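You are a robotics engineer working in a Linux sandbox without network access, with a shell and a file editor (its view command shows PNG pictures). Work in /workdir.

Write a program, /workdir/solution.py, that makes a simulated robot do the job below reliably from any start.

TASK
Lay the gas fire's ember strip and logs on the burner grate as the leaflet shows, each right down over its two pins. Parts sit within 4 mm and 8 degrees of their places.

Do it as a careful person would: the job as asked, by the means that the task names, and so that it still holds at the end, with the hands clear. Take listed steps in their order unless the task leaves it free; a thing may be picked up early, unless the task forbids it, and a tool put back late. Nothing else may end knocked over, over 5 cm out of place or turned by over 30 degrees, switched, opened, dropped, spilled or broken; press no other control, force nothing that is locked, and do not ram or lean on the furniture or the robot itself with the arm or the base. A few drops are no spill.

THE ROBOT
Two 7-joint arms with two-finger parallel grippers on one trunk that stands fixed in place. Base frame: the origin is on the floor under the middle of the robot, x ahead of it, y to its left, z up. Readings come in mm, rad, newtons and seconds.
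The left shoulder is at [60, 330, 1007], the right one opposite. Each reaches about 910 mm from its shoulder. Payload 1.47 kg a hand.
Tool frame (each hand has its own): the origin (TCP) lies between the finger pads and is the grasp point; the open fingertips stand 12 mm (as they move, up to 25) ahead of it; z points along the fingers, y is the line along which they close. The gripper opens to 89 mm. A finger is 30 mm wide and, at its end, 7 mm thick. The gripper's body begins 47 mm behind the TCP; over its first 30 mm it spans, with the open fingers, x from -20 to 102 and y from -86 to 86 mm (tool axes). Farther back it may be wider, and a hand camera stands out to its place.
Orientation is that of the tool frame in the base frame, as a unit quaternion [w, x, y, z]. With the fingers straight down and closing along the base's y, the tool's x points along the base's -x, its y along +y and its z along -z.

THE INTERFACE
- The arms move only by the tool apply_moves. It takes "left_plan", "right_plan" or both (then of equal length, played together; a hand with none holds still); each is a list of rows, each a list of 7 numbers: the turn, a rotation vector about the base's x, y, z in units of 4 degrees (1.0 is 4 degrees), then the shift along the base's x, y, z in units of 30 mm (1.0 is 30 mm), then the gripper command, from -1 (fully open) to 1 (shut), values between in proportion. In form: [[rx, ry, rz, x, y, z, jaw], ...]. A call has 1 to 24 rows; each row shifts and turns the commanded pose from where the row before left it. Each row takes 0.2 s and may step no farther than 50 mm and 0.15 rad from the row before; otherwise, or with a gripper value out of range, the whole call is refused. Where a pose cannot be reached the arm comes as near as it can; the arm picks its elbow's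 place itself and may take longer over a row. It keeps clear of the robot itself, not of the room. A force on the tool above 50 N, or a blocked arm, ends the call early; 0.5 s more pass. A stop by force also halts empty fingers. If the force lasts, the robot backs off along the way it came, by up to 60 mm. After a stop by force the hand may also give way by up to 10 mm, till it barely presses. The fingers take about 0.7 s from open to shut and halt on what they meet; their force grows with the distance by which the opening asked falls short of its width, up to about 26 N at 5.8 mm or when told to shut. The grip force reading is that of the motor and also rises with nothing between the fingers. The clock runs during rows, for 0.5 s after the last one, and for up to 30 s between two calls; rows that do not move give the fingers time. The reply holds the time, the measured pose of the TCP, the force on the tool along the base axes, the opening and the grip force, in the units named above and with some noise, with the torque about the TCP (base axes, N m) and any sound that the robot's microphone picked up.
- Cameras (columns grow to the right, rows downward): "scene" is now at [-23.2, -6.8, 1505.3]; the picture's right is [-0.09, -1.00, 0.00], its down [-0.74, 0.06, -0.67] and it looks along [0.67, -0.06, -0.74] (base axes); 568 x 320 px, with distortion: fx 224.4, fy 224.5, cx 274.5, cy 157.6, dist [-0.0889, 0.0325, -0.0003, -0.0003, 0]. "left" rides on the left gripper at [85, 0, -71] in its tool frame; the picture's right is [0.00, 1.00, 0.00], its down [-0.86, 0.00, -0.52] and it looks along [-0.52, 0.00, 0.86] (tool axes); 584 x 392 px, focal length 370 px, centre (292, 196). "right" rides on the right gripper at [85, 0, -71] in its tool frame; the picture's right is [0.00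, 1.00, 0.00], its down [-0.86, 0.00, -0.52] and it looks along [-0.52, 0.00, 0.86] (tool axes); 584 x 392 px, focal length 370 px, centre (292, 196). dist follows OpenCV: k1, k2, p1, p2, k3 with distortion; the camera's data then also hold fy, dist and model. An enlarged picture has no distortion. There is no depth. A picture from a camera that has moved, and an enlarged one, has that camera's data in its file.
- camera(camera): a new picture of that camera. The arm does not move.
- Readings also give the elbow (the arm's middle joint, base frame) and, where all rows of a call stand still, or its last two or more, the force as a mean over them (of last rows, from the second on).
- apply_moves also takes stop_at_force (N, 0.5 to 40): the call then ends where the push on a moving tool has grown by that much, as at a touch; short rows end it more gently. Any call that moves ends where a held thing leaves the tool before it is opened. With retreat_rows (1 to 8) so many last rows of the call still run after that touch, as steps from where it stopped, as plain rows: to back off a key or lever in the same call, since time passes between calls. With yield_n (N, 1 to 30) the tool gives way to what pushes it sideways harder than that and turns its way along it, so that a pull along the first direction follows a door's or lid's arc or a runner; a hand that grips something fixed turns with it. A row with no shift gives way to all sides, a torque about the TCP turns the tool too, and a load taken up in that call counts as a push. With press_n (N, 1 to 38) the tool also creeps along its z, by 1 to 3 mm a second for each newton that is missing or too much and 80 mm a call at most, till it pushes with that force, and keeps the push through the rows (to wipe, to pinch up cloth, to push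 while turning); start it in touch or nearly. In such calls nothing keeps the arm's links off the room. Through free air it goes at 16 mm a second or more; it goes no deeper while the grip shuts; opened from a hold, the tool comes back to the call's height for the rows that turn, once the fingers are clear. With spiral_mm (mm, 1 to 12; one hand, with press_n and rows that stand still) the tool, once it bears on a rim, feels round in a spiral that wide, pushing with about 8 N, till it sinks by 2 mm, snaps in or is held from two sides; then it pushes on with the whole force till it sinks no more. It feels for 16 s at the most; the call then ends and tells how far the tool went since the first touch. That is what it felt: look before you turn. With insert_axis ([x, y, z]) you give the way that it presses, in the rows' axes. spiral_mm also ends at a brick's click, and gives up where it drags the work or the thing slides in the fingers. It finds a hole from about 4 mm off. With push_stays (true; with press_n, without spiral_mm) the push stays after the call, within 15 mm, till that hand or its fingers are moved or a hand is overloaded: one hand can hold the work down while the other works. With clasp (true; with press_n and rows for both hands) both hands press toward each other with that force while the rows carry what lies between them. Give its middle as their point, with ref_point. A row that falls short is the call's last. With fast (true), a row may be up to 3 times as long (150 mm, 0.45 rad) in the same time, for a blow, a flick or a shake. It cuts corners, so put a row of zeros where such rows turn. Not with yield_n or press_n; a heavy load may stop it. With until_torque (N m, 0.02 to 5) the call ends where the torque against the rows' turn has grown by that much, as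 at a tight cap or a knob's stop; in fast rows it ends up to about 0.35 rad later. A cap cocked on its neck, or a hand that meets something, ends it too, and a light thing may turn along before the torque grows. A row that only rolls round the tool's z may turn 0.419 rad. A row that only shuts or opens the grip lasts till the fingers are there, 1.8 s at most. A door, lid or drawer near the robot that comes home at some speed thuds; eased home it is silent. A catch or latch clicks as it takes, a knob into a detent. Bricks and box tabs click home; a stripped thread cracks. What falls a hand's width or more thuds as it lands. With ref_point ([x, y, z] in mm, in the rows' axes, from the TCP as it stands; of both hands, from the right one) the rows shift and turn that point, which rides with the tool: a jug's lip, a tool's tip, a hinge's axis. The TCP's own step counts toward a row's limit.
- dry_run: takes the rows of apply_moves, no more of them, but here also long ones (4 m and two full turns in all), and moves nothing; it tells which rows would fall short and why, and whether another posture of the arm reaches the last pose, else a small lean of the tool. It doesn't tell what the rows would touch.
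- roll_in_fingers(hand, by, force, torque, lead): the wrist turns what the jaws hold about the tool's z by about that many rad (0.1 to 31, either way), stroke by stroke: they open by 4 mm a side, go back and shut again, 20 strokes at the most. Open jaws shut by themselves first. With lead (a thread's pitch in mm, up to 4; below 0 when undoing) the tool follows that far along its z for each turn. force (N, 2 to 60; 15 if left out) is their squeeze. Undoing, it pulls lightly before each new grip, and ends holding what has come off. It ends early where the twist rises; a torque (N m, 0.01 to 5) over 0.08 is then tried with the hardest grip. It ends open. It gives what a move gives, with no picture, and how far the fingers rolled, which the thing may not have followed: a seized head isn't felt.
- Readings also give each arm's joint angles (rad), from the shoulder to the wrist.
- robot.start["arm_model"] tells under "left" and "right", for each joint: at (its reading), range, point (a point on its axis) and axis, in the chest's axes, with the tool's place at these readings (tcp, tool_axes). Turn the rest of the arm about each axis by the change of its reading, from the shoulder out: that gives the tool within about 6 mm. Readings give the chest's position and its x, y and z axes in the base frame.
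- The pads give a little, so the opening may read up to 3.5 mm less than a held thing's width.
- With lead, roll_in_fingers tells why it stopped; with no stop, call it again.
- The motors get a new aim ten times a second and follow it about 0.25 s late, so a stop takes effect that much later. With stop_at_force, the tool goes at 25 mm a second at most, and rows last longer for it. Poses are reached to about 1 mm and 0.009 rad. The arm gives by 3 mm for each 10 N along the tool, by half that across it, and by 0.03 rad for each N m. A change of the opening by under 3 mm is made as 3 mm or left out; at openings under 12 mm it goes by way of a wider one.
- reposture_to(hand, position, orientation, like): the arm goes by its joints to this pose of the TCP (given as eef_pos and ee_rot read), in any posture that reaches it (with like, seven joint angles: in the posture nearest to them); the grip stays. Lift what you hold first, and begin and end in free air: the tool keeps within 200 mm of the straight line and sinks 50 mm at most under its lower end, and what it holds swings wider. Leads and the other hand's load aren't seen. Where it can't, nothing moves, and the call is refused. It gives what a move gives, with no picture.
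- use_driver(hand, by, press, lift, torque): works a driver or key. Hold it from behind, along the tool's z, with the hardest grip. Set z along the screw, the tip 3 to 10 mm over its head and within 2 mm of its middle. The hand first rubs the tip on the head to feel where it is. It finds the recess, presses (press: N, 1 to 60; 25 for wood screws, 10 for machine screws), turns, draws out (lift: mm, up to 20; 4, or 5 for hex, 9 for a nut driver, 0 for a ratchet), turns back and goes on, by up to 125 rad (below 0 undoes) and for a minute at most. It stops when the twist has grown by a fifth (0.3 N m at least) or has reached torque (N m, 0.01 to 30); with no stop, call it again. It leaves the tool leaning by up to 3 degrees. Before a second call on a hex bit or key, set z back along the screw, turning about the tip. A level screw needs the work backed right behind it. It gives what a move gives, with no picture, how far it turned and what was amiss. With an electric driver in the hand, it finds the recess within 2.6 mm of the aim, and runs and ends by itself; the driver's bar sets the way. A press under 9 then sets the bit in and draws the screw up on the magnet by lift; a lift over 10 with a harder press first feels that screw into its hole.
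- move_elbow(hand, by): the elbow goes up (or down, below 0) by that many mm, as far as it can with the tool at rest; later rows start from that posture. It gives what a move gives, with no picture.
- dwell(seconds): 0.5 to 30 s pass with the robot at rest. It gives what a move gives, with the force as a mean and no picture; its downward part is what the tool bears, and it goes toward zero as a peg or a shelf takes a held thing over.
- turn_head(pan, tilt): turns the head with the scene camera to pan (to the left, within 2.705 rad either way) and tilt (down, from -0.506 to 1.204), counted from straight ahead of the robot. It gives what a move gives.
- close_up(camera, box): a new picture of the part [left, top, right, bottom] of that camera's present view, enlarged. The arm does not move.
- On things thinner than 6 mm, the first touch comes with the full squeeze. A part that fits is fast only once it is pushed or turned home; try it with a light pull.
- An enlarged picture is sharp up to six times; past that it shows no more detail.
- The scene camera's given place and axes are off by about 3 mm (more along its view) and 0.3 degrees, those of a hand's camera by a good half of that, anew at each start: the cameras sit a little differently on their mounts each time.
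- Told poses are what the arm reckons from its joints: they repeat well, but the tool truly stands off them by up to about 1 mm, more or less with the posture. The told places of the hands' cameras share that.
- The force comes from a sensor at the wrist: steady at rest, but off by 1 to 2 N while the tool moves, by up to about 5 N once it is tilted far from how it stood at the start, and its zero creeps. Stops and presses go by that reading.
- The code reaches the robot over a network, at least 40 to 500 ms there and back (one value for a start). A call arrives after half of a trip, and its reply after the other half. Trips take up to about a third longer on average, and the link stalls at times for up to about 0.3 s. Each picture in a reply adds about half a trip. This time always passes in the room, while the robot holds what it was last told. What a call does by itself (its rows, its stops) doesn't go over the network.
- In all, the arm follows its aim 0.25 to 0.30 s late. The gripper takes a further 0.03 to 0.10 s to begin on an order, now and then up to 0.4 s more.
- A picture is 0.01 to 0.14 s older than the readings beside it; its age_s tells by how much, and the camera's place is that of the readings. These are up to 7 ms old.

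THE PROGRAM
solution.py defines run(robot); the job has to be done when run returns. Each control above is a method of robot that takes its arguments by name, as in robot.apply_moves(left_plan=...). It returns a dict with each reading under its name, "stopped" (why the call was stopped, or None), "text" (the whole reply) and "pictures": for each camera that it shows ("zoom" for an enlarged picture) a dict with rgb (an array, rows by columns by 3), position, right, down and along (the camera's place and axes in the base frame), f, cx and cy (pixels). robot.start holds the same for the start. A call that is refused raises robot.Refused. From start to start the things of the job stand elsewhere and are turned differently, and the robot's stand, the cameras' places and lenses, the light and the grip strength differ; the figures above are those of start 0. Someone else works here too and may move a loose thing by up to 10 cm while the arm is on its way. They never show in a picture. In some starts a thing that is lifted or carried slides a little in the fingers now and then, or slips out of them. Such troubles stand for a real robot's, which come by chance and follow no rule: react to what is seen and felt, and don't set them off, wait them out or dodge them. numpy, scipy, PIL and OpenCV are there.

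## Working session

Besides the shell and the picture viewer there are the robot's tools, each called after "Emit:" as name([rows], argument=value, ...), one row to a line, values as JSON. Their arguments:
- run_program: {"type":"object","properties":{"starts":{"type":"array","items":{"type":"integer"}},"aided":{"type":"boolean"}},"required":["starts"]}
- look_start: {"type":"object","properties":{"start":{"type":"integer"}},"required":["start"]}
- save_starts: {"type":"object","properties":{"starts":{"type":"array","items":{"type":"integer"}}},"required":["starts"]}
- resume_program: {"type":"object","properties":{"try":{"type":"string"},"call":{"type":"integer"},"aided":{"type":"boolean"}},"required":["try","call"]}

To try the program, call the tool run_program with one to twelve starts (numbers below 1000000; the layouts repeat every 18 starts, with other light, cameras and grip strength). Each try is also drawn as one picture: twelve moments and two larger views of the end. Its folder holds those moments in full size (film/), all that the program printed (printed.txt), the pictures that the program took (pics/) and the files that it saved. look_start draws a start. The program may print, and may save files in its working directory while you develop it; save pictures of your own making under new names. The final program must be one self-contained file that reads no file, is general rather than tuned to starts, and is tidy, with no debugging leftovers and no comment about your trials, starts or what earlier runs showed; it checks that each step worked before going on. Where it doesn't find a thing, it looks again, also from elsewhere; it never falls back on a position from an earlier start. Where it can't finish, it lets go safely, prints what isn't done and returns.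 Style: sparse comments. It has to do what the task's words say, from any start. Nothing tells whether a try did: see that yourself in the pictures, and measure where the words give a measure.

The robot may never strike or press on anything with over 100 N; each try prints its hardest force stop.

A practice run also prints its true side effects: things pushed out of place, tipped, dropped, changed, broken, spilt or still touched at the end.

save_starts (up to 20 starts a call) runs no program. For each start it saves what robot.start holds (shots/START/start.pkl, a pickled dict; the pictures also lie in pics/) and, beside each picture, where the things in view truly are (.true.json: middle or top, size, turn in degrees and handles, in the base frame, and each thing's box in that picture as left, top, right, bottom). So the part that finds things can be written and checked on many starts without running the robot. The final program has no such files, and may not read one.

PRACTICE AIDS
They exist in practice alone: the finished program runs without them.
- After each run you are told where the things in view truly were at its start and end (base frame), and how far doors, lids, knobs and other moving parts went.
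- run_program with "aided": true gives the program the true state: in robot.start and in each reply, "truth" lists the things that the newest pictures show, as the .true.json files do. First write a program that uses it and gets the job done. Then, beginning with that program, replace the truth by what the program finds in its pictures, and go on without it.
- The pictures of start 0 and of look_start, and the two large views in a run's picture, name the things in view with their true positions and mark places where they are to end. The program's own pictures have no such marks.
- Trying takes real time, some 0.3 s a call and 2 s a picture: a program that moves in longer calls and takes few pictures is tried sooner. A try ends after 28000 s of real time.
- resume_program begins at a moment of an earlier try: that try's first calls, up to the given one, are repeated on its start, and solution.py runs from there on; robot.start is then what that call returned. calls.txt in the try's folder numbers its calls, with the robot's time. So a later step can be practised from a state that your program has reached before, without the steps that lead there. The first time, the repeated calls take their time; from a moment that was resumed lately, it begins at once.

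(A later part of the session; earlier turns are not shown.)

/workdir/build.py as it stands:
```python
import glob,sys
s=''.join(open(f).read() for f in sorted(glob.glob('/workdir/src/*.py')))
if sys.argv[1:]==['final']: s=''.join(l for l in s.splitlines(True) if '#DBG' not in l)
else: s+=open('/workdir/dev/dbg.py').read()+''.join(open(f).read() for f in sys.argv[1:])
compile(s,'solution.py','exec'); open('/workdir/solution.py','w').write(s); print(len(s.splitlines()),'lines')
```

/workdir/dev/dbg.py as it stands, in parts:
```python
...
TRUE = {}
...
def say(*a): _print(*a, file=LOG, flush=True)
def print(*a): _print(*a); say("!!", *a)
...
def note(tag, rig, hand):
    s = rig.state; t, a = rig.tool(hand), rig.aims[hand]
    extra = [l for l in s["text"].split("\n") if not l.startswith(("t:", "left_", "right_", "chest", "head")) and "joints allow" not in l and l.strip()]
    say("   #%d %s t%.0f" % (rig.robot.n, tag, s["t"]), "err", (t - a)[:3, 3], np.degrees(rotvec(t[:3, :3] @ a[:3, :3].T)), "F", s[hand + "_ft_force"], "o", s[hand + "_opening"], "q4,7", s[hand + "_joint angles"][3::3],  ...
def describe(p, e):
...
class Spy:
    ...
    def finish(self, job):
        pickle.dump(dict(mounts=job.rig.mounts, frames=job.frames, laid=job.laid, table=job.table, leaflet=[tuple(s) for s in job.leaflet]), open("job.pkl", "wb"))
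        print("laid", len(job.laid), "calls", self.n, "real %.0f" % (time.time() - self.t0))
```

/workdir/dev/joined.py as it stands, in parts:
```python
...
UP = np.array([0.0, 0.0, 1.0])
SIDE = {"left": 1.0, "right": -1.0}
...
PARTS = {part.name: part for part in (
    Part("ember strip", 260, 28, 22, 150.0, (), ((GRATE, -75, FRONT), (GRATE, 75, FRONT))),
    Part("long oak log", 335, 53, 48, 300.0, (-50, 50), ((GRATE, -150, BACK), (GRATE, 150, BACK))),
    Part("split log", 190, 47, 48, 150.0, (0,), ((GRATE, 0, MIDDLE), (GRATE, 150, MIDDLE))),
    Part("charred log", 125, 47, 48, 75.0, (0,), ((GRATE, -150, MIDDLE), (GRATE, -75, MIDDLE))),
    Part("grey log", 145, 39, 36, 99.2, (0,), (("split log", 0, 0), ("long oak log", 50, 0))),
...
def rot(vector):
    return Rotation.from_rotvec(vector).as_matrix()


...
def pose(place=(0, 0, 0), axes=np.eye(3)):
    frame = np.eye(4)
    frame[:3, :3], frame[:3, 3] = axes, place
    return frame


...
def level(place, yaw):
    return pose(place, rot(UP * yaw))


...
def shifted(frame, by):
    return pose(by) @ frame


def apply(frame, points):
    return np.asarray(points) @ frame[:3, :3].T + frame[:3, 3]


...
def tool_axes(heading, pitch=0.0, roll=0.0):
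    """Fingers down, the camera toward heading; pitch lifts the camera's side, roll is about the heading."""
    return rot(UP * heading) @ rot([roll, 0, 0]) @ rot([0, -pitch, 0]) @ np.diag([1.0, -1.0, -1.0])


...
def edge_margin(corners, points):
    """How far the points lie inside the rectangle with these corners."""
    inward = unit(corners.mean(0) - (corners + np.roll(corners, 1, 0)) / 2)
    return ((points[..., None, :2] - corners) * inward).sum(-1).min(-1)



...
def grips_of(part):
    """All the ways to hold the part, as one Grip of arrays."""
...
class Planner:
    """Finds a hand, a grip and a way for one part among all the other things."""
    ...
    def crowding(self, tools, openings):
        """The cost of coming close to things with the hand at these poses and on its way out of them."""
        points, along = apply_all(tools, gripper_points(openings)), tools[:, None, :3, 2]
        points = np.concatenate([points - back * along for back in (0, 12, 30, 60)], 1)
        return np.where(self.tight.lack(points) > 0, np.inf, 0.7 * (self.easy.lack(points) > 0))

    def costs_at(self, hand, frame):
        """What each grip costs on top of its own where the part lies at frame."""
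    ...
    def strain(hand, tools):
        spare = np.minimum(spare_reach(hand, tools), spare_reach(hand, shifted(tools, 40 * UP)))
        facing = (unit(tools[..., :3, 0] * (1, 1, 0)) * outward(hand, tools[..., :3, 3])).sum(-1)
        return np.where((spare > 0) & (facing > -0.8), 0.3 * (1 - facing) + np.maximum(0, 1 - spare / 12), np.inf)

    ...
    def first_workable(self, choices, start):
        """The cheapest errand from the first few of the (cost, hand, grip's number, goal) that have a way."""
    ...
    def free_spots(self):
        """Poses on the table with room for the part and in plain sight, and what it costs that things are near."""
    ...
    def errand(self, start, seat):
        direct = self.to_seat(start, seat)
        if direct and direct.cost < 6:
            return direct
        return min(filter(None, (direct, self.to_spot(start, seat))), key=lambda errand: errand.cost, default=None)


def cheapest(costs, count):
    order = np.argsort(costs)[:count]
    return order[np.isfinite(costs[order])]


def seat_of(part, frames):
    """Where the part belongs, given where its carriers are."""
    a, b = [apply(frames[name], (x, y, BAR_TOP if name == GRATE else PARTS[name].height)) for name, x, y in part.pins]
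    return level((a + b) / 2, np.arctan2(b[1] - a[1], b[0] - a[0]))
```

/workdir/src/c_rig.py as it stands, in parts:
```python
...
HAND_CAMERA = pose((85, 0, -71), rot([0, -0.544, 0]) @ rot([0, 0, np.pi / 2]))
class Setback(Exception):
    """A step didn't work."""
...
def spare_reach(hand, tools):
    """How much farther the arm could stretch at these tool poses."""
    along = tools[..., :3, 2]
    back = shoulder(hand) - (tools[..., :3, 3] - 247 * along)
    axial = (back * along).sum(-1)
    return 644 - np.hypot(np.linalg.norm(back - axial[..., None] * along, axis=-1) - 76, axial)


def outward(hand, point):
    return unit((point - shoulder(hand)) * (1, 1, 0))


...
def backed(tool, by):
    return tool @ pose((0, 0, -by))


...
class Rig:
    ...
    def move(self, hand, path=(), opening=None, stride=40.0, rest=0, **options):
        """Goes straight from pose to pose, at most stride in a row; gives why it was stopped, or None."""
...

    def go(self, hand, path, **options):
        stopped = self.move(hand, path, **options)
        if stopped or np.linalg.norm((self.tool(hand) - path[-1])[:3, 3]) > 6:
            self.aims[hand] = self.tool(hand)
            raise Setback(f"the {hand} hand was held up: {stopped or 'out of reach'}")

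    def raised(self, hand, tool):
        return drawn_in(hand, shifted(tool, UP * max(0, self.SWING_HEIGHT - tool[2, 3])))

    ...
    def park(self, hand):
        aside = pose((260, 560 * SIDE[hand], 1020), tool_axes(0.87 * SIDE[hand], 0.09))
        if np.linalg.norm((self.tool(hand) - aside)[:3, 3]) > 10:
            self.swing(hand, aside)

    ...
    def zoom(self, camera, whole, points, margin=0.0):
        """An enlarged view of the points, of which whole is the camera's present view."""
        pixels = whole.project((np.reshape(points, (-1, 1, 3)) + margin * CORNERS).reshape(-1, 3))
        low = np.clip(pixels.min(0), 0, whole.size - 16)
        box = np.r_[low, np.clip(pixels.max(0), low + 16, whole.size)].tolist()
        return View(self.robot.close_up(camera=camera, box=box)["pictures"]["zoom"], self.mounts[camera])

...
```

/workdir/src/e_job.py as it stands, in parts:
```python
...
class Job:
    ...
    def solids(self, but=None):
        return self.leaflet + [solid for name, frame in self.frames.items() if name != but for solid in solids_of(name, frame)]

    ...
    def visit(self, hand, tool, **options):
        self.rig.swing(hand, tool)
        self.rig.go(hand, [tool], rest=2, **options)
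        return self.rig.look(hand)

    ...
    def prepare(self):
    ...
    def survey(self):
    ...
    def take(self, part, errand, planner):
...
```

Emit:
run_program(starts=[0,2,4,5,6,7,8,9,10,11,13,14], aided=true)

```text
start 0: the program ran to its end; ended at 349 s after 302 calls; force stops 0; side effects: none; picture: runs/012_start0/film.png
truly, at the start (base frame, mm): burner grate middle [725.0, -122.0, 778.0], turned -85.0 degrees; ember strip middle [648.0, 235.0, 751.0], turned 5.0 degrees; long oak log middle [743.0, 144.0, 773.0], turned 7.0 degrees; charred log middle [628.0, -609.0, 773.0], turned 127.0 degrees; split log middle [629.0, -382.0, 773.0], turned -1.0 degrees; birch log middle [628.0, -465.0, 767.0], turned 7.0 degrees; grey log middle [623.0, 367.0, 767.0], turned 162.0 degrees; thin branch middle [807.0, -533.0, 753.0], turned -61.0 degrees
truly, at the end (base frame, mm): burner grate middle [725.0, -122.0, 778.0], turned -85.0 degrees; ember strip middle [658.0, -115.0, 801.0], turned 95.0 degrees; long oak log middle [804.0, -101.0, 823.0], turned 95.0 degrees; charred log middle [698.0, 1.0, 823.0], turned 95.0 degrees; split log middle [715.0, -186.0, 823.0], turned 95.0 degrees; birch log middle [750.0, -26.0, 865.0], turned -28.0 degrees; grey log middle [763.0, -169.0, 865.0], turned -160.0 degrees; thin branch middle [756.0, -98.0, 887.0], turned -85.0 degrees
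laid 7 calls 302 real 401

start 2: the program ran to its end; ended at 131 s after 96 calls; force stops 0; side effects: none; picture: runs/012_start2/film.png
truly, at the start (base frame, mm): burner grate middle [655.0, -128.0, 778.0], turned -89.0 degrees; ember strip middle [677.0, 255.0, 751.0], turned 14.0 degrees; long oak log middle [724.0, 145.0, 773.0], turned 4.0 degrees; charred log middle [656.0, -589.0, 773.0], turned -74.0 degrees; split log middle [632.0, -375.0, 773.0], turned 0.0 degrees; birch log middle [602.0, -445.0, 767.0], turned -5.0 degrees; grey log middle [684.0, 394.0, 767.0], turned -17.0 degrees; thin branch middle [842.0, -222.0, 753.0], turned -104.0 degrees
truly, at the end (base frame, mm): burner grate middle [655.0, -128.0, 778.0], turned -89.0 degrees; ember strip middle [589.0, -117.0, 801.0], turned -89.0 degrees; long oak log middle [703.0, 253.0, 767.0], turned -2.0 degrees; charred log middle [656.0, -589.0, 773.0], turned -74.0 degrees; split log middle [632.0, -375.0, 773.0], turned 0.0 degrees; birch log middle [602.0, -445.0, 767.0], turned -5.0 degrees; grey log middle [684.0, 394.0, 767.0], turned -17.0 degrees; thin branch middle [842.0, -222.0, 753.0], turned -104.0 degrees
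the long oak log is no longer where it was
Not done: long oak log, split log, charred log, grey log, birch log, thin branch
laid 1 calls 96 real 137

start 4: the program ran to its end; ended at 412 s after 323 calls; force stops 0; side effects: none; picture: runs/012_start4/film.png
truly, at the start (base frame, mm): burner grate middle [685.0, -117.0, 778.0], turned -83.0 degrees; ember strip middle [690.0, 224.0, 751.0], turned -2.0 degrees; long oak log middle [701.0, 150.0, 773.0], turned 5.0 degrees; charred log middle [614.0, -564.0, 773.0], turned -43.0 degrees; split log middle [696.0, -377.0, 773.0], turned 3.0 degrees; birch log middle [671.0, -454.0, 767.0], turned -8.0 degrees; grey log middle [729.0, 334.0, 767.0], turned 70.0 degrees; thin branch middle [854.0, -570.0, 753.0], turned 161.0 degrees
truly, at the end (base frame, mm): burner grate middle [685.0, -117.0, 778.0], turned -83.0 degrees; ember strip middle [618.0, -113.0, 801.0], turned -84.0 degrees; long oak log middle [764.0, -96.0, 823.0], turned 97.0 degrees; charred log middle [656.0, 4.0, 823.0], turned -84.0 degrees; split log middle [677.0, -182.0, 823.0], turned -83.0 degrees; birch log middle [707.0, -21.0, 865.0], turned -26.0 degrees; grey log middle [724.0, -163.0, 865.0], turned 21.0 degrees; thin branch middle [715.0, -91.0, 887.0], turned -83.0 degrees
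the right hand was held up: out of reach
laid 7 calls 323 real 461

start 5: the program ran to its end; ended at 535 s after 332 calls; force stops 0; side effects: none; picture: runs/012_start5/film.png
truly, at the start (base frame, mm): burner grate middle [727.0, -169.0, 778.0], turned -97.0 degrees; ember strip middle [707.0, 183.0, 751.0], turned -4.0 degrees; long oak log middle [738.0, 93.0, 773.0], turned -4.0 degrees; charred log middle [597.0, -663.0, 773.0], turned 116.0 degrees; split log middle [652.0, -423.0, 773.0], turned -3.0 degrees; birch log middle [620.0, -499.0, 767.0], turned -170.0 degrees; grey log middle [637.0, 271.0, 767.0], turned 159.0 degrees; thin branch middle [812.0, -568.0, 753.0], turned 90.0 degrees
truly, at the end (base frame, mm): burner grate middle [727.0, -169.0, 778.0], turned -97.0 degrees; ember strip middle [663.0, -148.0, 801.0], turned -97.0 degrees; long oak log middle [808.0, -167.0, 823.0], turned 83.0 degrees; charred log middle [728.0, -43.0, 823.0], turned 83.0 degrees; split log middle [704.0, -229.0, 823.0], turned 83.0 degrees; birch log middle [772.0, -81.0, 865.0], turned 139.0 degrees; grey log middle [753.0, -223.0, 865.0], turned -173.0 degrees; thin branch middle [762.0, -152.0, 887.0], turned 83.0 degrees
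laid 7 calls 332 real 569

start 6: the program ran to its end; ended at 434 s after 383 calls; force stops 0; side effects: none; picture: runs/012_start6/film.png
truly, at the start (base frame, mm): burner grate middle [666.0, -144.0, 778.0], turned -89.0 degrees; ember strip middle [752.0, 208.0, 751.0], turned -8.0 degrees; long oak log middle [691.0, 99.0, 773.0], turned 1.0 degrees; charred log middle [574.0, -675.0, 773.0], turned 2.0 degrees; split log middle [686.0, -401.0, 773.0], turned 3.0 degrees; birch log middle [677.0, -506.0, 767.0], turned -15.0 degrees; grey log middle [646.0, 346.0, 767.0], turned -56.0 degrees; thin branch middle [889.0, -366.0, 753.0], turned 120.0 degrees
truly, at the end (base frame, mm): burner grate middle [666.0, -144.0, 778.0], turned -89.0 degrees; ember strip middle [601.0, -134.0, 801.0], turned -88.0 degrees; long oak log middle [747.0, -130.0, 823.0], turned 92.0 degrees; charred log middle [648.0, -20.0, 823.0], turned 92.0 degrees; split log middle [652.0, -207.0, 823.0], turned -89.0 degrees; birch log middle [696.0, -49.0, 865.0], turned -32.0 degrees; grey log middle [701.0, -194.0, 865.0], turned -163.0 degrees; thin branch middle [698.0, -121.0, 887.0], turned 92.0 degrees
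the fingers met something over the ember strip
the right hand was held up: stopped in row 5 (right hand): the held thing left the tool; the commanded pose is now the measured one
the right hand was held up: out of reach
laid 7 calls 383 real 486

start 7: the program ran to its end; ended at 369 s after 301 calls; force stops 0; side effects: none; picture: runs/012_start7/film.png
truly, at the start (base frame, mm): burner grate middle [681.0, -95.0, 778.0], turned -92.0 degrees; ember strip middle [711.0, 232.0, 751.0], turned -1.0 degrees; long oak log middle [704.0, 160.0, 773.0], turned 0.0 degrees; charred log middle [630.0, -593.0, 773.0], turned 34.0 degrees; split log middle [668.0, -372.0, 773.0], turned 0.0 degrees; birch log middle [669.0, -454.0, 767.0], turned 13.0 degrees; grey log middle [691.0, 351.0, 767.0], turned 74.0 degrees; thin branch middle [853.0, -505.0, 753.0], turned 80.0 degrees
truly, at the end (base frame, mm): burner grate middle [681.0, -95.0, 778.0], turned -92.0 degrees; ember strip middle [616.0, -81.0, 801.0], turned -92.0 degrees; long oak log middle [763.0, -86.0, 823.0], turned 88.0 degrees; charred log middle [670.0, 30.0, 823.0], turned 88.0 degrees; split log middle [664.0, -158.0, 823.0], turned 88.0 degrees; birch log middle [717.0, -4.0, 865.0], turned -34.0 degrees; grey log middle [713.0, -147.0, 865.0], turned 13.0 degrees; thin branch middle [715.0, -75.0, 887.0], turned 88.0 degrees
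laid 7 calls 301 real 432

start 8: the program ran to its end; ended at 185 s after 170 calls; force stops 0; side effects: none; picture: runs/012_start8/film.png
truly, at the start (base frame, mm): burner grate middle [717.0, 15.0, 778.0], turned 1.0 degrees; ember strip middle [669.0, 276.0, 751.0], turned 2.0 degrees; long oak log middle [727.0, 213.0, 773.0], turned 0.0 degrees; charred log middle [591.0, -531.0, 773.0], turned 147.0 degrees; split log middle [628.0, -248.0, 773.0], turned 2.0 degrees; birch log middle [661.0, -416.0, 767.0], turned -13.0 degrees; grey log middle [709.0, 433.0, 767.0], turned -33.0 degrees; thin branch middle [818.0, -379.0, 753.0], turned -106.0 degrees
truly, at the end (base frame, mm): burner grate middle [717.0, 15.0, 778.0], turned 1.0 degrees; ember strip middle [708.0, -51.0, 801.0], turned 2.0 degrees; long oak log middle [704.0, 95.0, 823.0], turned 1.0 degrees; charred log middle [595.0, -29.0, 828.0], turned -179.0 degrees; split log middle [782.0, 1.0, 823.0], turned 1.0 degrees; birch log middle [661.0, -416.0, 767.0], turned -13.0 degrees; grey log middle [709.0, 433.0, 767.0], turned -33.0 degrees; thin branch middle [818.0, -379.0, 753.0], turned -106.0 degrees
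Not done: charred log, grey log, birch log, thin branch
laid 3 calls 170 real 218

start 9: the program ran to its end; ended at 264 s after 226 calls; force stops 0; side effects: none; picture: runs/012_start9/film.png
truly, at the start (base frame, mm): burner grate middle [677.0, -119.0, 778.0], turned 86.0 degrees; ember strip middle [748.0, 220.0, 751.0], turned 6.0 degrees; long oak log middle [748.0, 131.0, 773.0], turned -1.0 degrees; charred log middle [664.0, -643.0, 773.0], turned 156.0 degrees; split log middle [635.0, -361.0, 773.0], turned -1.0 degrees; birch log middle [640.0, -510.0, 767.0], turned -39.0 degrees; grey log middle [681.0, 300.0, 767.0], turned -5.0 degrees; thin branch middle [908.0, -516.0, 753.0], turned 179.0 degrees; drip pan middle [575.0, 924.0, 745.0], turned -90.0 degrees
truly, at the end (base frame, mm): burner grate middle [677.0, -119.0, 778.0], turned 86.0 degrees; ember strip middle [742.0, -134.0, 801.0], turned 85.0 degrees; long oak log middle [595.0, -125.0, 823.0], turned -94.0 degrees; charred log middle [683.0, -244.0, 823.0], turned -94.0 degrees; split log middle [696.0, -56.0, 823.0], turned 86.0 degrees; birch log middle [637.0, -420.0, 760.0], turned -34.0 degrees; grey log middle [648.0, -66.0, 865.0], turned 11.0 degrees; thin branch middle [908.0, -516.0, 753.0], turned 179.0 degrees
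the fingers missed the birch log
Not done: birch log, thin branch
laid 5 calls 226 real 312

start 10: the program ran to its end; ended at 510 s after 325 calls; force stops 0; side effects: none; picture: runs/012_start10/film.png
truly, at the start (base frame, mm): burner grate middle [696.0, -63.0, 778.0], turned -94.0 degrees; ember strip middle [699.0, 280.0, 751.0], turned 2.0 degrees; long oak log middle [742.0, 200.0, 773.0], turned -1.0 degrees; charred log middle [732.0, -601.0, 773.0], turned -87.0 degrees; split log middle [647.0, -314.0, 773.0], turned -1.0 degrees; birch log middle [665.0, -411.0, 767.0], turned -1.0 degrees; grey log middle [656.0, 377.0, 767.0], turned 23.0 degrees; thin branch middle [878.0, -445.0, 753.0], turned 97.0 degrees
truly, at the end (base frame, mm): burner grate middle [696.0, -63.0, 778.0], turned -94.0 degrees; ember strip middle [631.0, -46.0, 801.0], turned -94.0 degrees; long oak log middle [777.0, -57.0, 823.0], turned -94.0 degrees; charred log middle [690.0, 63.0, 823.0], turned 86.0 degrees; split log middle [675.0, -124.0, 823.0], turned 86.0 degrees; birch log middle [735.0, 28.0, 865.0], turned -37.0 degrees; grey log middle [725.0, -116.0, 865.0], turned 10.0 degrees; thin branch middle [730.0, -43.0, 887.0], turned -94.0 degrees
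the fingers missed the thin branch
laid 7 calls 325 real 549

start 11: the program ran to its end; ended at 287 s after 262 calls; force stops 0; side effects: none; picture: runs/012_start11/film.png
truly, at the start (base frame, mm): burner grate middle [663.0, -162.0, 778.0], turned -89.0 degrees; ember strip middle [777.0, 201.0, 751.0], turned 6.0 degrees; long oak log middle [712.0, 102.0, 773.0], turned 1.0 degrees; charred log middle [650.0, -626.0, 773.0], turned 21.0 degrees; split log middle [625.0, -420.0, 773.0], turned -1.0 degrees; birch log middle [603.0, -521.0, 767.0], turned -9.0 degrees; grey log middle [703.0, 346.0, 767.0], turned 36.0 degrees; thin branch middle [882.0, -516.0, 753.0], turned -99.0 degrees
truly, at the end (base frame, mm): burner grate middle [663.0, -162.0, 778.0], turned -89.0 degrees; ember strip middle [597.0, -151.0, 801.0], turned -89.0 degrees; long oak log middle [743.0, -148.0, 823.0], turned 91.0 degrees; charred log middle [644.0, -38.0, 823.0], turned 92.0 degrees; split log middle [648.0, -225.0, 823.0], turned 91.0 degrees; birch log middle [597.0, -621.0, 757.0], turned -2.0 degrees; grey log middle [697.0, -211.0, 865.0], turned 16.0 degrees; thin branch middle [882.0, -516.0, 753.0], turned -99.0 degrees
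the fingers missed the birch log
Not done: birch log, thin branch
laid 5 calls 262 real 334

start 13: the program ran to its end; ended at 374 s after 350 calls; force stops 0; side effects: none; picture: runs/012_start13/film.png
truly, at the start (base frame, mm): burner grate middle [737.0, -179.0, 778.0], turned -175.0 degrees; ember strip middle [694.0, 134.0, 751.0], turned 10.0 degrees; long oak log middle [726.0, 44.0, 773.0], turned -2.0 degrees; charred log middle [690.0, -659.0, 773.0], turned 175.0 degrees; split log middle [655.0, -456.0, 773.0], turned 175.0 degrees; birch log middle [632.0, -545.0, 767.0], turned 6.0 degrees; grey log middle [600.0, 215.0, 767.0], turned 6.0 degrees; thin branch middle [838.0, -560.0, 753.0], turned 102.0 degrees
truly, at the end (base frame, mm): burner grate middle [737.0, -179.0, 778.0], turned -175.0 degrees; ember strip middle [743.0, -112.0, 801.0], turned 5.0 degrees; long oak log middle [757.0, -258.0, 823.0], turned 6.0 degrees; charred log middle [860.0, -152.0, 823.0], turned -175.0 degrees; split log middle [672.0, -169.0, 823.0], turned -175.0 degrees; birch log middle [833.0, -203.0, 865.0], turned 62.0 degrees; grey log middle [690.0, -217.0, 865.0], turned -70.0 degrees; thin branch middle [762.0, -210.0, 887.0], turned -174.0 degrees
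the right hand was held up: out of reach
laid 7 calls 350 real 431

start 14: the program ran to its end; ended at 347 s after 316 calls; force stops 0; side effects: none; picture: runs/012_start14/film.png
truly, at the start (base frame, mm): burner grate middle [742.0, -118.0, 778.0], turned -6.0 degrees; ember strip middle [715.0, 241.0, 751.0], turned 4.0 degrees; long oak log middle [752.0, 129.0, 773.0], turned 12.0 degrees; charred log middle [593.0, -599.0, 773.0], turned -47.0 degrees; split log middle [626.0, -330.0, 773.0], turned -14.0 degrees; birch log middle [610.0, -425.0, 767.0], turned -5.0 degrees; grey log middle [750.0, 385.0, 767.0], turned 85.0 degrees; thin branch middle [903.0, -485.0, 753.0], turned -174.0 degrees
truly, at the end (base frame, mm): burner grate middle [742.0, -118.0, 778.0], turned -6.0 degrees; ember strip middle [722.0, -181.0, 801.0], turned -6.0 degrees; long oak log middle [739.0, -36.0, 823.0], turned -6.0 degrees; charred log middle [616.0, -120.0, 823.0], turned -7.0 degrees; split log middle [803.0, -140.0, 823.0], turned -6.0 degrees; birch log middle [653.0, -76.0, 865.0], turned 50.0 degrees; grey log middle [796.0, -91.0, 865.0], turned 98.0 degrees; thin branch middle [723.0, -84.0, 887.0], turned 174.0 degrees
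the split log is no longer where it was
laid 7 calls 316 real 412
```

```bash
cd /workdir; for s in 2 9 11 14; do echo "=== $s"; grep -B6 -A5 '^!! the' runs/012_start$s/log.txt | cut -c1-330; done; echo === 8; tail -22 runs/012_start8/log.txt | cut -c1-330
```

```text
=== 2
     see +1:(0.3 0.1) | -1:(-0.0 0.4) +1:(-0.4 0.4) | true(0.4 1.9 0.8 yaw 0.2 tilt 0)
  moved ember strip (0.4 -1.0 0.0|0.0 0.0 -0.5)
  SEATED (0.4 -1.0 0.0|0.0 0.0 -0.5) true(0.3 1.5 0.0 yaw 0.2 tilt 0)
long oak log right cost 4.2 f+1 o+0 p+30 r+0 d3 to [ 734.4 -113.2  790. ] 91
   #82 lookout t122 err [-0.3  0.3 -0.2] [-0.1 -0.2 -0.1] F [0.8, 0.4, 0.5] o 72.9 q4,7 [1.168, 0.901]  
     see | | true(-11.4 105.3 -5.5 yaw -6.2 tilt 83)
!! the long oak log is no longer where it was
   #84 setback t122 err [-0.3  0.3 -0.2] [-0.1 -0.2 -0.1] F [0.8, 0.4, 0.5] o 72.9 q4,7 [1.168, 0.901]  
NOT FOUND long oak log {'name': 'long oak log', 'centre': [703.0, 253.0, 767.0], 'size': [335.0, 53.0, 67.0], 'yaw': -2.0, 'tilt': 90, 'foot_top_z': [740.0, 793.0]}
!! Not done: long oak log, split log, charred log, grey log, birch log, thin branch
!! laid 1 calls 96 real 137
=== 9
  SEATED (-0.3 0.8 0.0|0.0 0.0 -0.0) true(-0.5 -0.6 -0.5 yaw 0.1 tilt 0)
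birch log right cost 1.4 f+1 o+0 p+0 r+0 d10 to [ 637.2 -209.4  838. ] -37
   #209 lookout t251 err [0.  0.4 0.1] [-0.1 -0.1  0.2] F [-0.4, 0.2, 0.3] o 59.2 q4,7 [1.576, 0.389]  
     see -1:(-1.0 -1.1) +1:(-0.8 -1.2) | -1:(0.6 0.0) +1:(-0.0 0.1) | true(-0.2 -0.6 -0.5 yaw 0.4 tilt 0)
   #213 down t256 err [0.2 0.  0.7] [-0.1 -0.1  0.1] F [-0.3, 0.2, 0.2] o 59.2 q4,7 [1.632, 0.386]  
   #214 shut 39.0 t257 err [0.2 0.  0.7] [-0.1 -0.1  0.1] F [-0.3, 0.2, 0.2] o 0.0 q4,7 [1.632, 0.386]  
!! the fingers missed the birch log
   #214 setback t257 err [0.2 0.  0.7] [-0.1 -0.1  0.1] F [-0.3, 0.2, 0.2] o 0.0 q4,7 [1.632, 0.386]  
NOT FOUND birch log {'name': 'birch log', 'centre': [637.0, -420.0, 760.0], 'size': [165.0, 39.0, 55.0], 'yaw': -34.0, 'tilt': 90, 'foot_top_z': [740.0, 779.0]}
!! Not done: birch log, thin branch
!! laid 5 calls 226 real 312
=== 11
  SEATED (0.2 0.0 0.0|0.0 0.0 0.8) true(0.9 0.3 -0.5 yaw -0.2 tilt 0)
birch log right cost 1.9 f+1 o+0 p+0 r+0 d10 to [692.8 -68.3 838. ] -31
   #245 lookout t275 err [-0.2 -0.2 -0.1] [-0.1  0.1 -0. ] F [0.2, -0.4, 0.2] o 59.1 q4,7 [1.742, -0.178]  
     see -1:(-0.4 -1.4) +1:(0.0 -1.4) | -1:(-0.0 -0.2) | true(0.9 -0.6 -0.5 yaw -0.1 tilt 0)
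   #249 down t279 err [ 0.3 -0.2  0.5] [-0.1  0.1  0.2] F [0.2, -0.3, 0.3] o 59.1 q4,7 [1.791, -0.18]  
   #250 shut 39.0 t281 err [ 0.3 -0.2  0.6] [-0.1  0.1  0.2] F [0.0, -0.4, 0.2] o 0.0 q4,7 [1.791, -0.18]  
!! the fingers missed the birch log
   #250 setback t281 err [ 0.3 -0.2  0.6] [-0.1  0.1  0.2] F [0.0, -0.4, 0.2] o 0.0 q4,7 [1.791, -0.18]  
NOT FOUND birch log {'name': 'birch log', 'centre': [597.0, -621.0, 757.0], 'size': [165.0, 39.0, 55.0], 'yaw': -2.0, 'tilt': 110, 'foot_top_z': [729.0, 785.0]}
!! Not done: birch log, thin branch
!! laid 5 calls 262 real 334
=== 14
     at (0.6 -0.0 -0.2|0.0 -0.0 -0.0)
     see | -1:(0.5 -0.1) | true(0.7 0.8 0.7 yaw 0.4 tilt 0)
  SEATED (0.7 -0.0 0.0|0.0 0.0 0.1) true(0.5 0.7 -0.5 yaw 0.2 tilt 0)
split log right cost 3.5 f+1 o+12 p+20 r+0 d3 to [ 801.6 -140.2  790. ] -6
   #115 lookout t137 err [ 0.1  0.3 -0.4] [-0.   0.1 -0.1] F [-1.6, -0.3, -0.7] o 66.8 q4,7 [2.244, 0.476]  
     see | | true(54.6 3.9 -0.5 yaw 0.6 tilt 0)
!! the split log is no longer where it was
   #117 setback t137 err [ 0.1  0.3 -0.4] [-0.   0.1 -0.1] F [-1.6, -0.3, -0.7] o 66.8 q4,7 [2.244, 0.476]  
  moved split log (53.4 4.7 0.0|0.0 0.0 0.1)
split log right cost 3.5 f+1 o+12 p+20 r+0 d3 to [ 801.6 -140.2  790. ] -6
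   #131 lookout t149 err [-0.4 -0.2 -0.6] [-0.1 -0.   0.2] F [-1.4, -0.2, -0.7] o 66.8 q4,7 [2.039, 0.389]  
     see -1:(0.7 -0.3) +1:(0.9 -0.5) | -1:(-0.1 0.1) | true(1.2 -0.7 -0.5 yaw 0.5 tilt 0)
=== 8
     at (0.1 -0.3 15.2|0.2 -0.1 -0.2)
     see +1:(-0.0 0.4) | -1:(0.1 0.4) | true(0.4 0.3 -0.7 yaw -0.1 tilt 0)
  moved split log (0.9 -0.2 0.0|0.0 0.0 -0.2)
  SEATED (0.9 -0.2 0.0|0.0 0.0 -0.2) true(-0.5 -0.0 -0.5 yaw -0.1 tilt 0)
charred log right cost 2.0 f+1 o+0 p+0 r-6 d10 to [594.1  -3.2 790. ] 1
   #141 lookout t158 err [0.2 0.1 0.3] [ 0.   0.  -0.2] F [0.1, 0.3, -0.1] o 66.8 q4,7 [1.73, 0.328]  
     see -1:(1.4 -1.2) +1:(1.5 -1.3) | -1:(0.4 0.1) +1:(-0.0 0.2) | true(1.4 -2.1 -0.5 yaw -0.3 tilt 0)
   #145 down t163 err [0.1 0.5 0.3] [ 0.   0.  -0.1] F [-0.1, 0.2, -0.1] o 66.8 q4,7 [1.792, 0.33]  
   #146 shut 47.6 t165 err [-0.   0.3  0.2] [ 0.   0.  -0.1] F [-0.5, 0.5, 0.3] o 47.6 q4,7 [1.792, 0.33]  
     see +1:(0.4 1.3) | -1:(-0.6 3.0) | true(0.6 0.0 0.5 yaw -0.2 tilt 2)
   #150 carried t173 err [0.7 0.5 0.1] [-0.1 -0.  -0.1] F [0.0, 0.2, -1.3] o 47.2 q4,7 [1.365, 0.693]  
     see +1:(0.7 2.3) | -1:(0.9 2.8) | true(1.0 0.8 -0.4 yaw -0.4 tilt 6)
     fit (0.4 2.3 -0.0|-0.0 0.2 -0.1) to hover (1.3 2.5 5.9|-0.1 0.1 -0.0)
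   #153 hover t175 err [ 0.7 -0.2  0.3] [-0.2  0.1 -0.2] F [-0.2, 0.4, -1.1] o 47.2 q4,7 [1.389, 0.693]  
     see +1:(-0.1 0.3) | -1:(0.6 0.6) | true(-0.2 -1.2 0.3 yaw -0.2 tilt 6)
     fit (-0.1 0.4 0.2|-0.0 0.1 -0.1) to hover (-0.1 -0.4 0.4|-0.2 0.2 -0.2)
   #156 lowered t177 err [0. 0. 0.] [0. 0. 0.] F [-0.5, 0.3, 0.2] o 47.2 q4,7 [1.391, 0.695] stopped in row 6 (right hand): the force on the tool changed by as much as was asked; the commanded pose now lies on the row's line, as far along as the tool got ["stopped in row 6 (right hand): the force on the tool changed by as much a
     at (0.5 0.6 20.6|-0.2 0.3 -0.1)
     see +1:(0.1 -0.4) | -1:(0.1 0.0) | true(0.2 -1.6 -0.1 yaw -0.2 tilt 6)
NOT FOUND charred log {'name': 'charred log', 'centre': [595.0, -29.0, 828.0], 'size': [125.0, 47.0, 67.0], 'yaw': -179.0, 'tilt': 47, 'foot_top_z': [788.0, 868.0]}
!! Not done: charred log, grey log, birch log, thin branch
!! laid 3 calls 170 real 218
```

```bash
cd /workdir; for s in 4 6 10 13; do echo "=== $s"; grep -B6 -A3 '^!! the' runs/012_start$s/log.txt | cut -c1-420; done; grep -h "NOT FOUND\|refused" runs/012_*/log.txt | cut -c1-200
```

```text
=== 4
     at (0.8 -0.1 -0.5|-0.2 -0.0 0.1)
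     see +1:(-0.5 -0.2) | -1:(-0.5 0.2) | true(-0.2 0.3 0.0 yaw -0.1 tilt 0)
  SEATED (0.0 0.1 0.0|0.0 0.0 0.3) true(0.6 0.2 -0.5 yaw -0.2 tilt 0)
thin branch right cost 4.3 f+1 o+0 p+30 r+0 d5 to [714.7 -92.1 874. ] 97
   #277 lookout t360 err [ 0.1  0.1 -0.3] [0. 0. 0.] F [-0.3, -0.8, -0.1] o 48.8 q4,7 [1.29, 0.094]  
     see -1:(-0.3 -0.0) +1:(-0.7 0.1) | -1:(0.0 0.0) | true(-0.6 0.1 0.0 yaw 0.3 tilt 0)
!! the right hand was held up: out of reach
   #280 setback t362 err [0. 0. 0.] [0. 0. 0.] F [0.0, -0.8, 1.2] o 48.8 q4,7 [1.129, 0.091]  
thin branch right cost 4.3 f+1 o+0 p+30 r+0 d5 to [714.7 -92.1 874. ] 97
   #294 lookout t379 err [0.3 0.1 0.6] [-0.1 -0.1 -0.1] F [0.0, -0.5, -0.3] o 48.8 q4,7 [1.288, 0.073]  
=== 6
   #40 calib t54 err [-0.   0.  -0.3] [ 0.1 -0.2 -0.1] F [-0.6, -0.2, -0.1] o 88.8 q4,7 [2.361, -2.613]  
mounts {'scene': array([-0.3,  1.2,  1.2,  2.7, -0.9,  7.5]), 'left': array([ 0.2,  1. , -2.4,  1.1, -0.3, -3.5]), 'right': array([ 0.1, -0.6,  1.1,  1.9, -0.1, -6.1])} share 0.66 true(-0.6 -0.6 0.0 yaw -0.5 tilt 0)
ember strip left cost 2.3 f+1 o+25 p+10 r+0 d7 to [ 601.  -133.8  790. ] -89
   #51 lookout t71 err [ 0.6 -0.4  0.6] [ 0.1 -0.1  0. ] F [-0.1, 0.0, 0.0] o 48.1 q4,7 [1.204, 0.056]  
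     see -1:(-0.3 -0.9) +1:(-0.2 -0.9) | -1:(0.2 -0.0) | true(-0.4 -0.5 0.0 yaw -0.1 tilt 0)
   #55 down t75 err [0. 0. 0.] [0. 0. 0.] F [-0.2, -0.3, -0.6] o 48.1 q4,7 [1.136, 0.058] stopped in row 12 (left hand): the force on the tool changed by as much as was asked; the commanded pose now lies on the row's line, as far along as the tool got ["stopped in row 12 (left hand): the force on the tool changed by as much as was asked; the commanded pose now lies on the row's line, as far along as the tool got"]
!! the fingers met something over the ember strip
   #55 setback t75 err [0. 0. 0.] [0. 0. 0.] F [-0.2, -0.3, -0.6] o 48.1 q4,7 [1.136, 0.058] stopped in row 12 (left hand): the force on the tool changed by as much as was asked; the commanded pose now lies on the row's line, as far along as the tool got ["stopped in row 12 (left hand): the force on the tool changed by as much as was asked; the commanded pose now lies on the row's line, as far along as the tool got"]
  moved ember strip (-82.2 -13.4 0.0|0.0 0.0 3.3)
ember strip left cost 2.3 f+1 o+25 p+10 r+0 d7 to [ 601.  -133.8  790. ] -89
--
long oak log right cost 3.0 f+1 o-0 p+20 r+0 d13 to [ 747. -130.  790.] 91
   #100 lookout t125 err [-0.5 -0.   0.7] [-0.2  0.1  0.1] F [-0.1, -0.2, 0.3] o 67.0 q4,7 [1.197, 0.785]  
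     see | -1:(-0.0 -0.0) | true(-0.4 -0.0 -0.5 yaw -0.2 tilt 0)
   #104 down t131 err [-0.  -0.   0.5] [-0.2  0.1  0.1] F [0.1, -0.2, 0.3] o 67.0 q4,7 [1.002, 0.77]  
   #105 shut 53.0 t133 err [ 0.1 -0.8  0.4] [ 0.1 -0.   0. ] F [0.2, -0.1, 0.3] o 53.3 q4,7 [1.016, 0.768]  
     see | -1:(0.2 -0.1) | true(-0.3 0.0 0.5 yaw -0.2 tilt 0)
!! the right hand was held up: stopped in row 5 (right hand): the held thing left the tool; the commanded pose is now the measured one
   #108 setback t135 err [0. 0. 0.] [0. 0. 0.] F [-0.1, -0.3, 0.4] o 0.0 q4,7 [1.084, 0.614] stopped in row 5 (right hand): the held thing left the tool; the commanded pose is now the measured one ['stopped in row 5 (right hand): the held thing left the tool; the commanded pose is now the measured one']
  moved long oak log (2.1 1.3 0.0|0.0 0.0 0.8)
long oak log right cost 3.0 f+1 o-0 p+20 r+0 d13 to [ 747. -130.  790.] 91
--
     at (-0.3 -0.2 -0.3|-0.0 -0.0 -0.2)
     see +1:(0.1 0.2) | -1:(-0.1 0.2) | true(-1.2 -0.1 0.8 yaw -0.3 tilt 0)
  SEATED (-0.7 0.0 0.0|0.0 0.0 -0.1) true(-0.7 -0.2 -0.5 yaw -0.4 tilt 0)
thin branch right cost 7.0 f+1 o-55 p+20 r+12 d2 to [ 740. -475.  740.] -60
   #307 lookout t359 err [-0.1  0.  -0.4] [-0.1  0.2 -0.2] F [0.0, 0.0, 0.5] o 49.2 q4,7 [1.03, 1.318]  
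     see -1:(0.4 -0.7) | +1:(-0.3 -0.0) | true(-1.1 -1.2 -0.0 yaw 0.2 tilt 0)
!! the right hand was held up: out of reach
   #310 setback t360 err [0. 0. 0.] [0. 0. 0.] F [-0.1, 0.5, 3.1] o 49.2 q4,7 [0.923, 1.297]  
thin branch right cost 7.0 f+1 o-55 p+20 r+12 d2 to [ 740. -475.  740.] -60
   #324 lookout t380 err [-0.2  0.2  0.2] [-0.1 -0.1 -0.2] F [-0.1, 0.2, 0.5] o 49.2 q4,7 [1.035, 1.314]  
=== 10
  SEATED (-0.5 -0.3 0.0|0.0 0.0 -0.0) true(0.7 0.7 -0.5 yaw 0.1 tilt 0)
thin branch right cost 8.4 f+1 o-38 p+0 r+24 d3 to [ 780. -450.  740.] -30
   #244 lookout t396 err [-0.5 -0.7  0.2] [-0.1 -0.  -0.1] F [0.5, -0.6, 0.2] o 36.4 q4,7 [1.117, 1.246]  
     see -1:(0.7 -0.4) | -1:(0.2 0.4) +1:(-0.2 0.5) | true(1.1 -1.2 0.0 yaw 0.4 tilt 0)
   #248 down t402 err [ 0.3 -0.1  0.3] [-0.1 -0.  -0.3] F [0.6, -0.6, 0.2] o 36.4 q4,7 [0.653, 1.271]  
   #249 shut 30.2 t403 err [ 0.4 -0.1  0.4] [-0.1  0.   0.2] F [0.6, -0.5, 0.1] o 0.0 q4,7 [0.649, 1.26]  
!! the fingers missed the thin branch
   #249 setback t403 err [ 0.4 -0.1  0.4] [-0.1  0.   0.2] F [0.6, -0.5, 0.1] o 0.0 q4,7 [0.649, 1.26]  
  moved thin branch (-30.8 50.4 0.0|0.0 0.0 -0.8)
thin branch right cost 14.1 f+1 o-75 p+0 r+35 d-3 to [ 780. -425.  740.] -30
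=== 13
     at (-0.2 0.2 0.0|0.2 0.2 0.2)
     see +1:(0.6 -0.1) | +1:(-0.1 -0.2) | true(0.2 0.5 0.5 yaw -0.2 tilt 0)
  SEATED (0.5 -0.5 0.0|0.0 0.0 -0.1) true(-0.5 -0.0 -0.5 yaw 0.0 tilt 0)
thin branch right cost 5.3 f+1 o-75 p+10 r+12 d5 to [ 760. -525.  740.] -60
   #271 lookout t297 err [-0.  -0.4  0.6] [ 0.   0.1 -0.1] F [-0.2, -0.3, -0.2] o 49.1 q4,7 [0.995, 1.227]  
     see -1:(-1.4 -0.1) | -1:(-0.1 0.2) +1:(0.3 0.2) | true(-0.7 0.6 0.0 yaw -0.0 tilt 0)
!! the right hand was held up: out of reach
   #274 setback t298 err [0. 0. 0.] [0. 0. 0.] F [0.4, -0.2, 1.7] o 49.1 q4,7 [0.915, 1.223]  
thin branch right cost 5.3 f+1 o-75 p+10 r+12 d5 to [ 760. -525.  740.] -60
   #288 lookout t316 err [0.2 0.  0.4] [-0.1 -0.1 -0.1] F [-0.1, -0.1, -0.2] o 49.1 q4,7 [1.002, 1.227]  
NOT FOUND birch log {'name': 'birch log', 'centre': [597.0, -621.0, 757.0], 'size': [165.0, 39.0, 55.0], 'yaw': -2.0, 'tilt': 110, 'foot_top_z': [729.0, 785.0]}
NOT FOUND long oak log {'name': 'long oak log', 'centre': [703.0, 253.0, 767.0], 'size': [335.0, 53.0, 67.0], 'yaw': -2.0, 'tilt': 90, 'foot_top_z': [740.0, 793.0]}
   refused reposture_to it found no way there; nothing moved
NOT FOUND charred log {'name': 'charred log', 'centre': [595.0, -29.0, 828.0], 'size': [125.0, 47.0, 67.0], 'yaw': -179.0, 'tilt': 47, 'foot_top_z': [788.0, 868.0]}
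NOT FOUND birch log {'name': 'birch log', 'centre': [637.0, -420.0, 760.0], 'size': [165.0, 39.0, 55.0], 'yaw': -34.0, 'tilt': 90, 'foot_top_z': [740.0, 779.0]}
```

```bash
cd /workdir
cat > dev/stat.py <<'E'
import sys,re,glob
for f in sorted(glob.glob('/workdir/runs/%s*/log.txt'%sys.argv[1])):
    L=open(f).read().split('\n'); out=[]
    for i,l in enumerate(L):
        if ' cost ' in l and l[0]!=' ': head=l[:4]+' '+' '.join(l.split(' cost ')[1].split()[2:6])
        if ' carried ' in l:
            m=re.search(r'true\((\S+) (\S+) (\S+) yaw (\S+) tilt (\S+)\)',L[i+1])
            if m:
                v=[float(x) for x in m.groups()]
                if max(map(abs,v))>1.6: out.append(head+' held '+m.group(0))
        if l.startswith('     at'):
            v=[float(x) for x in re.findall(r'-?\d+\.\d',l)]
            if abs(v[2])>1.5: out.append(head+l[4:])
    print(f.split('/')[-2],*out,sep='\n    ')
E
mv dev/stat.py dev/st.py; python3 dev/st.py 012; grep -h mounts runs/012*/log.txt | sed 's/.*share//' | tr '\n' ' '; grep -B3 -A2 refused runs/012*/log.txt | cut -c1-200; tail -25 runs/012_start10/log.txt | grep -o "tilt [0-9]*" | tr '\n' ' '
python3 - <<'E'
s=open('/workdir/src/c_rig.py').read()
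a=s.index("    def go(self"); b=s.index("    def raised(")
s=s[:a]+'''    def lag(self, hand):
        return np.linalg.norm((self.tool(hand) - self.aims[hand])[:3, 3])

    def go(self, hand, path, **options):
        stopped = self.move(hand, path, **options)
        if not stopped and self.lag(hand) > 5:
            stopped = self.move(hand, rest=3)
        if stopped or self.lag(hand) > 5:
            self.aims[hand] = self.tool(hand)
            raise Setback(f"the {hand} hand didn't arrive: {stopped or 'out of reach'}")

'''+s[b:]
open('/workdir/src/c_rig.py','w').write(s)
s=open('/workdir/dev/dbg.py').read()
s=s.replace('''and l.strip()]''','''and l.strip() and not l.startswith("stopped")]''').replace('''s["stopped"] or ""''','''(s["stopped"] or "")[:70]''')
open('/workdir/dev/dbg.py','w').write(s)
E
cat > dev/e5.py <<'E'

def mess(job, part, mode, rng):
    rig = job.rig; start = job.frames[part.name]
    planner = Planner(part, job.solids(but=part.name), job.table, rig.overview.eye)
    if mode == "drop":
        e = planner.errand(start, seat_of(PARTS["split log" if rng.random() < .5 else "long oak log"], job.frames) @ pose((0, 0, 45)))
        job.take(part, e, planner)
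        path = e.path[:int(len(e.path) * rng.uniform(.6, 1))]
        rig.move(e.hand, [f @ e.grip.tool for f in path], stride=25)
        rig.move(e.hand, [shifted(rig.aims[e.hand], -30 * UP)], stride=5, stop_at_force=3)
        rig.move(e.hand, opening=e.grip.width + 10, rest=2)
    else:
        g = grips_of(part); spots, near = planner.free_spots(); best = []
        hand = "left" if start[1, 3] > 0 else "right"
        roll = np.arctan2(g.tool[:, 1, 2], -g.tool[:, 2, 2])
        c = planner.costs_at(hand, start) + g.cost - (roll / .3) ** 2 - 12 * abs(roll)
        for n in cheapest(c, 12):
            sg = np.sign(roll[n]) or 1
            goals = spots @ pose((0, 0, part.height / 2 + 22), rot([sg * 1.15 * -1 - roll[n], 0, 0])) @ pose((0, 0, -part.height / 2))
            cc = c[n] + planner.strain(hand, goals @ g.tool[n]) + 3 * near + np.linalg.norm((spots - start)[:, :3, 3], axis=1) / 200 + rng.random(len(spots)) + 5 * (edge_margin(job.table, spots[:, :3, 3]) < 120)
            for k in cheapest(cc, 40):
                if np.isfinite(planner.crowding((goals[k] @ g.tool[n])[None], g.width[[n]] + 10)[0]): best.append((cc[k], hand, n, goals[k]))
        e = planner.first_workable(best, start)
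        if e is None: return None
        job.take(part, e, planner)
        rig.move(hand, [f @ e.grip.tool for f in e.path], stride=25)
        rig.move(hand, [e.goal @ e.grip.tool], stride=5, stop_at_force=6)
        rig.move(hand, opening=e.grip.width + 10, rest=3)
    rig.move(e.hand, [backed(rig.aims[e.hand], 60)])
    rig.park(e.hand)
    return e.hand

def run(robot):
    robot = Spy(robot); job = Job(robot); job.prepare(); job.survey(); rig = job.rig
    rng = np.random.default_rng(int(abs(robot.start["left_eef_pos"][0]) * 10)); cases = []
    for name in ("thin branch", "ember strip", "birch log", "grey log", "charred log", "split log", "long oak log"):
        part = PARTS[name]; mode = "drop" if rng.random() < .3 else "roll"; n0 = robot.n
        if name not in job.frames: continue
        try:
            if mess(job, part, mode, rng) is None: continue
        except (Setback, AttributeError) as e:
            say("mess failed", e)
            for h in SIDE: rig.move(h, opening=70, rest=1); rig.park(h)
        before = {k: v for k, v in job.frames.items() if k != name}; n1 = robot.n
        job.survey(); t = TRUE[name]; say("CASE", mode, t)
        c = np.array(t["centre"]); hand = "left" if c[1] > 0 else "right"; n2 = robot.n
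        rig.zoom("scene", rig.overview, c, part.length / 2 + 10)
        away = outward(hand, c)
        for side, lean in ((0, 0), (.6, .3), (-.6, .3)):
            for lean in np.arange(lean, 1.2, .03):
                axes = rot(away * side) @ rot(np.cross(away, UP) * lean) @ tool_axes(np.arctan2(away[1], away[0]), 0.544)
                tool = pose(c - axes @ apply(HAND_CAMERA, (0, 0, 370)), axes)
                if spare_reach(hand, tool) > 8: break
            if tool[2, 3] > 900 and edge_margin(job.table, backed(tool, 250)[:3, 3] * (0, 1, 1) + (800, 0, 0)) > 30:
                try: job.visit(hand, tool, opening=89)
                except Setback as e: say(e)
        rig.park(hand)
        cases.append(dict(name=name, truth=t, frames=before, before=n0, tiles=n1, views=(n2, robot.n)))
        for c in cases:
            t = TRUE[c["name"]]
            job.frames.setdefault(c["name"], level([*t["centre"][:2], max(740, t["foot_top_z"][1] - 40)], np.radians(t["yaw"])))
    pickle.dump(cases, open("cases.pkl", "wb")); robot.finish(job)
E
python3 build.py dev/e5.py
```

```text
012_start0
    embe o+25 p-10 r+0 d7 held true(-1.0 0.3 0.1 yaw -0.1 tilt 7)
    char o+12 p-10 r+0 d7 held true(-0.4 0.1 -3.7 yaw -0.4 tilt 3)
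012_start10
012_start11
    spli o-0 p-10 r+0 d7 held true(2.1 0.6 -0.1 yaw 0.2 tilt 0)
012_start13
    long o-0 p+20 r+0 d13 held true(-1.0 0.1 -5.9 yaw 0.0 tilt 1)
    long o-0 p+20 r+0 d13 at (-0.4 0.4 25.3|0.1 0.1 0.1)
    spli o-25 p+20 r+0 d5 held true(-0.0 -0.7 -2.0 yaw -0.5 tilt 3)
    spli o-25 p+20 r+0 d5 at (0.9 0.4 6.0|-0.2 -0.0 0.1)
    char o+0 p+30 r+0 d5 held true(0.3 -0.8 -2.9 yaw -0.2 tilt 0)
    char o+0 p+30 r+0 d5 at (0.5 -0.1 2.7|-0.1 0.2 -0.2)
    thin o+12 p+10 r+0 d8 held true(-0.6 -1.1 -4.0 yaw -0.3 tilt 3)
012_start14
012_start2
012_start4
    embe o+25 p+10 r+0 d7 held true(-0.1 -0.7 -2.9 yaw 0.3 tilt 5)
    char o+12 p-10 r+0 d7 held true(-1.3 -0.3 -5.5 yaw 0.3 tilt 4)
    char o+12 p-10 r+0 d7 at (-1.1 -0.0 1.8|0.1 0.3 0.7)
    grey o+0 p+0 r+0 d13 held true(8.3 0.4 -12.7 yaw -0.0 tilt 4)
    grey o+0 p+10 r+0 d10 held true(0.1 0.6 -8.4 yaw -0.5 tilt 2)
    grey o+0 p+10 r+0 d10 at (0.0 0.2 3.3|-0.0 -0.5 -0.2)
012_start5
    grey o+0 p+0 r+0 d13 held true(-0.6 -0.2 -13.1 yaw 0.1 tilt 2)
    grey o-12 p+10 r+0 d10 held true(-0.1 -0.1 -9.4 yaw -0.4 tilt 4)
    grey o-12 p+10 r+0 d10 at (1.3 -0.3 6.5|0.3 -0.3 -0.0)
012_start6
    long o-0 p+20 r+0 d13 held true(2.7 0.2 -0.2 yaw 0.4 tilt 1)
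    spli o-0 p-10 r+0 d7 held true(-1.5 -0.7 -6.4 yaw 0.5 tilt 0)
    grey o-0 p+10 r+0 d10 held true(1.4 -0.7 -0.6 yaw -0.1 tilt 3)
    grey o-0 p+10 r+0 d10 at (-0.5 0.9 20.5|0.3 0.3 0.1)
    thin o-55 p+20 r+12 d2 held true(-1.0 -0.1 -2.2 yaw 0.1 tilt 2)
012_start7
012_start8
    spli o+12 p+30 r+0 d5 held true(-0.4 -0.7 -2.5 yaw 0.3 tilt 2)
    spli o+12 p+30 r+0 d5 at (0.1 -0.3 15.2|0.2 -0.1 -0.2)
    char o+0 p+0 r-6 d10 held true(1.0 0.8 -0.4 yaw -0.4 tilt 6)
    char o+0 p+0 r-6 d10 at (0.5 0.6 20.6|-0.2 0.3 -0.1)
012_start9
 0.75 true(-0.4 0.5 0.0 yaw -0.3 tilt 0)  0.82 true(-0.1 0.2 0.0 yaw 0.1 tilt 0)  0.71 true(-0.6 0.8 0.0 yaw -0.2 tilt 0)  0.83 true(-0.7 0.1 0.0 yaw -0.3 tilt 0)  0.81 true(0.8 0.2 0.0 yaw 0.3 tilt 0)  0.69 true(0.7 1.0 0.0 yaw -0.2 tilt 0)  0.86 true(-0.8 0.6 0.0 yaw 0.2 tilt 0)  0.79 true(-0.4 -0.1 0.0 yaw 0.4 tilt 0)  0.66 true(-0.6 -0.6 0.0 yaw -0.5 tilt 0)  0.74 true(-0.9 -0.4 0.0 yaw -0.1 tilt 0)  0.60 true(-1.7 0.0 0.0 yaw -0.3 tilt 0)  0.83 true(-0.6 -1.1 0.0 yaw -0.0 tilt 0) runs/012_start7/log.txt:   refused reposture_to it found no way there; nothing moved
runs/012_start7/log.txt-   #19 calib t19 err [ 0.5  0.5 -0.4] [-0.1 -0.2 -0.1] F [-0.5, 0.1, 1.5] o 88.9 q4,7 [1.854, 0.387]  
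runs/012_start7/log.txt-   #22 calib t23 err [ 0.1 -0.3  0.2] [ 0.  -0.  -0.1] F [-0.5, 0.5, -0.1] o 88.9 q4,7 [1.288, 1.908]  
tilt 1 tilt 0 tilt 0 tilt 0 tilt 0 tilt 0 tilt 0 tilt 0 tilt 0 1151 lines
```

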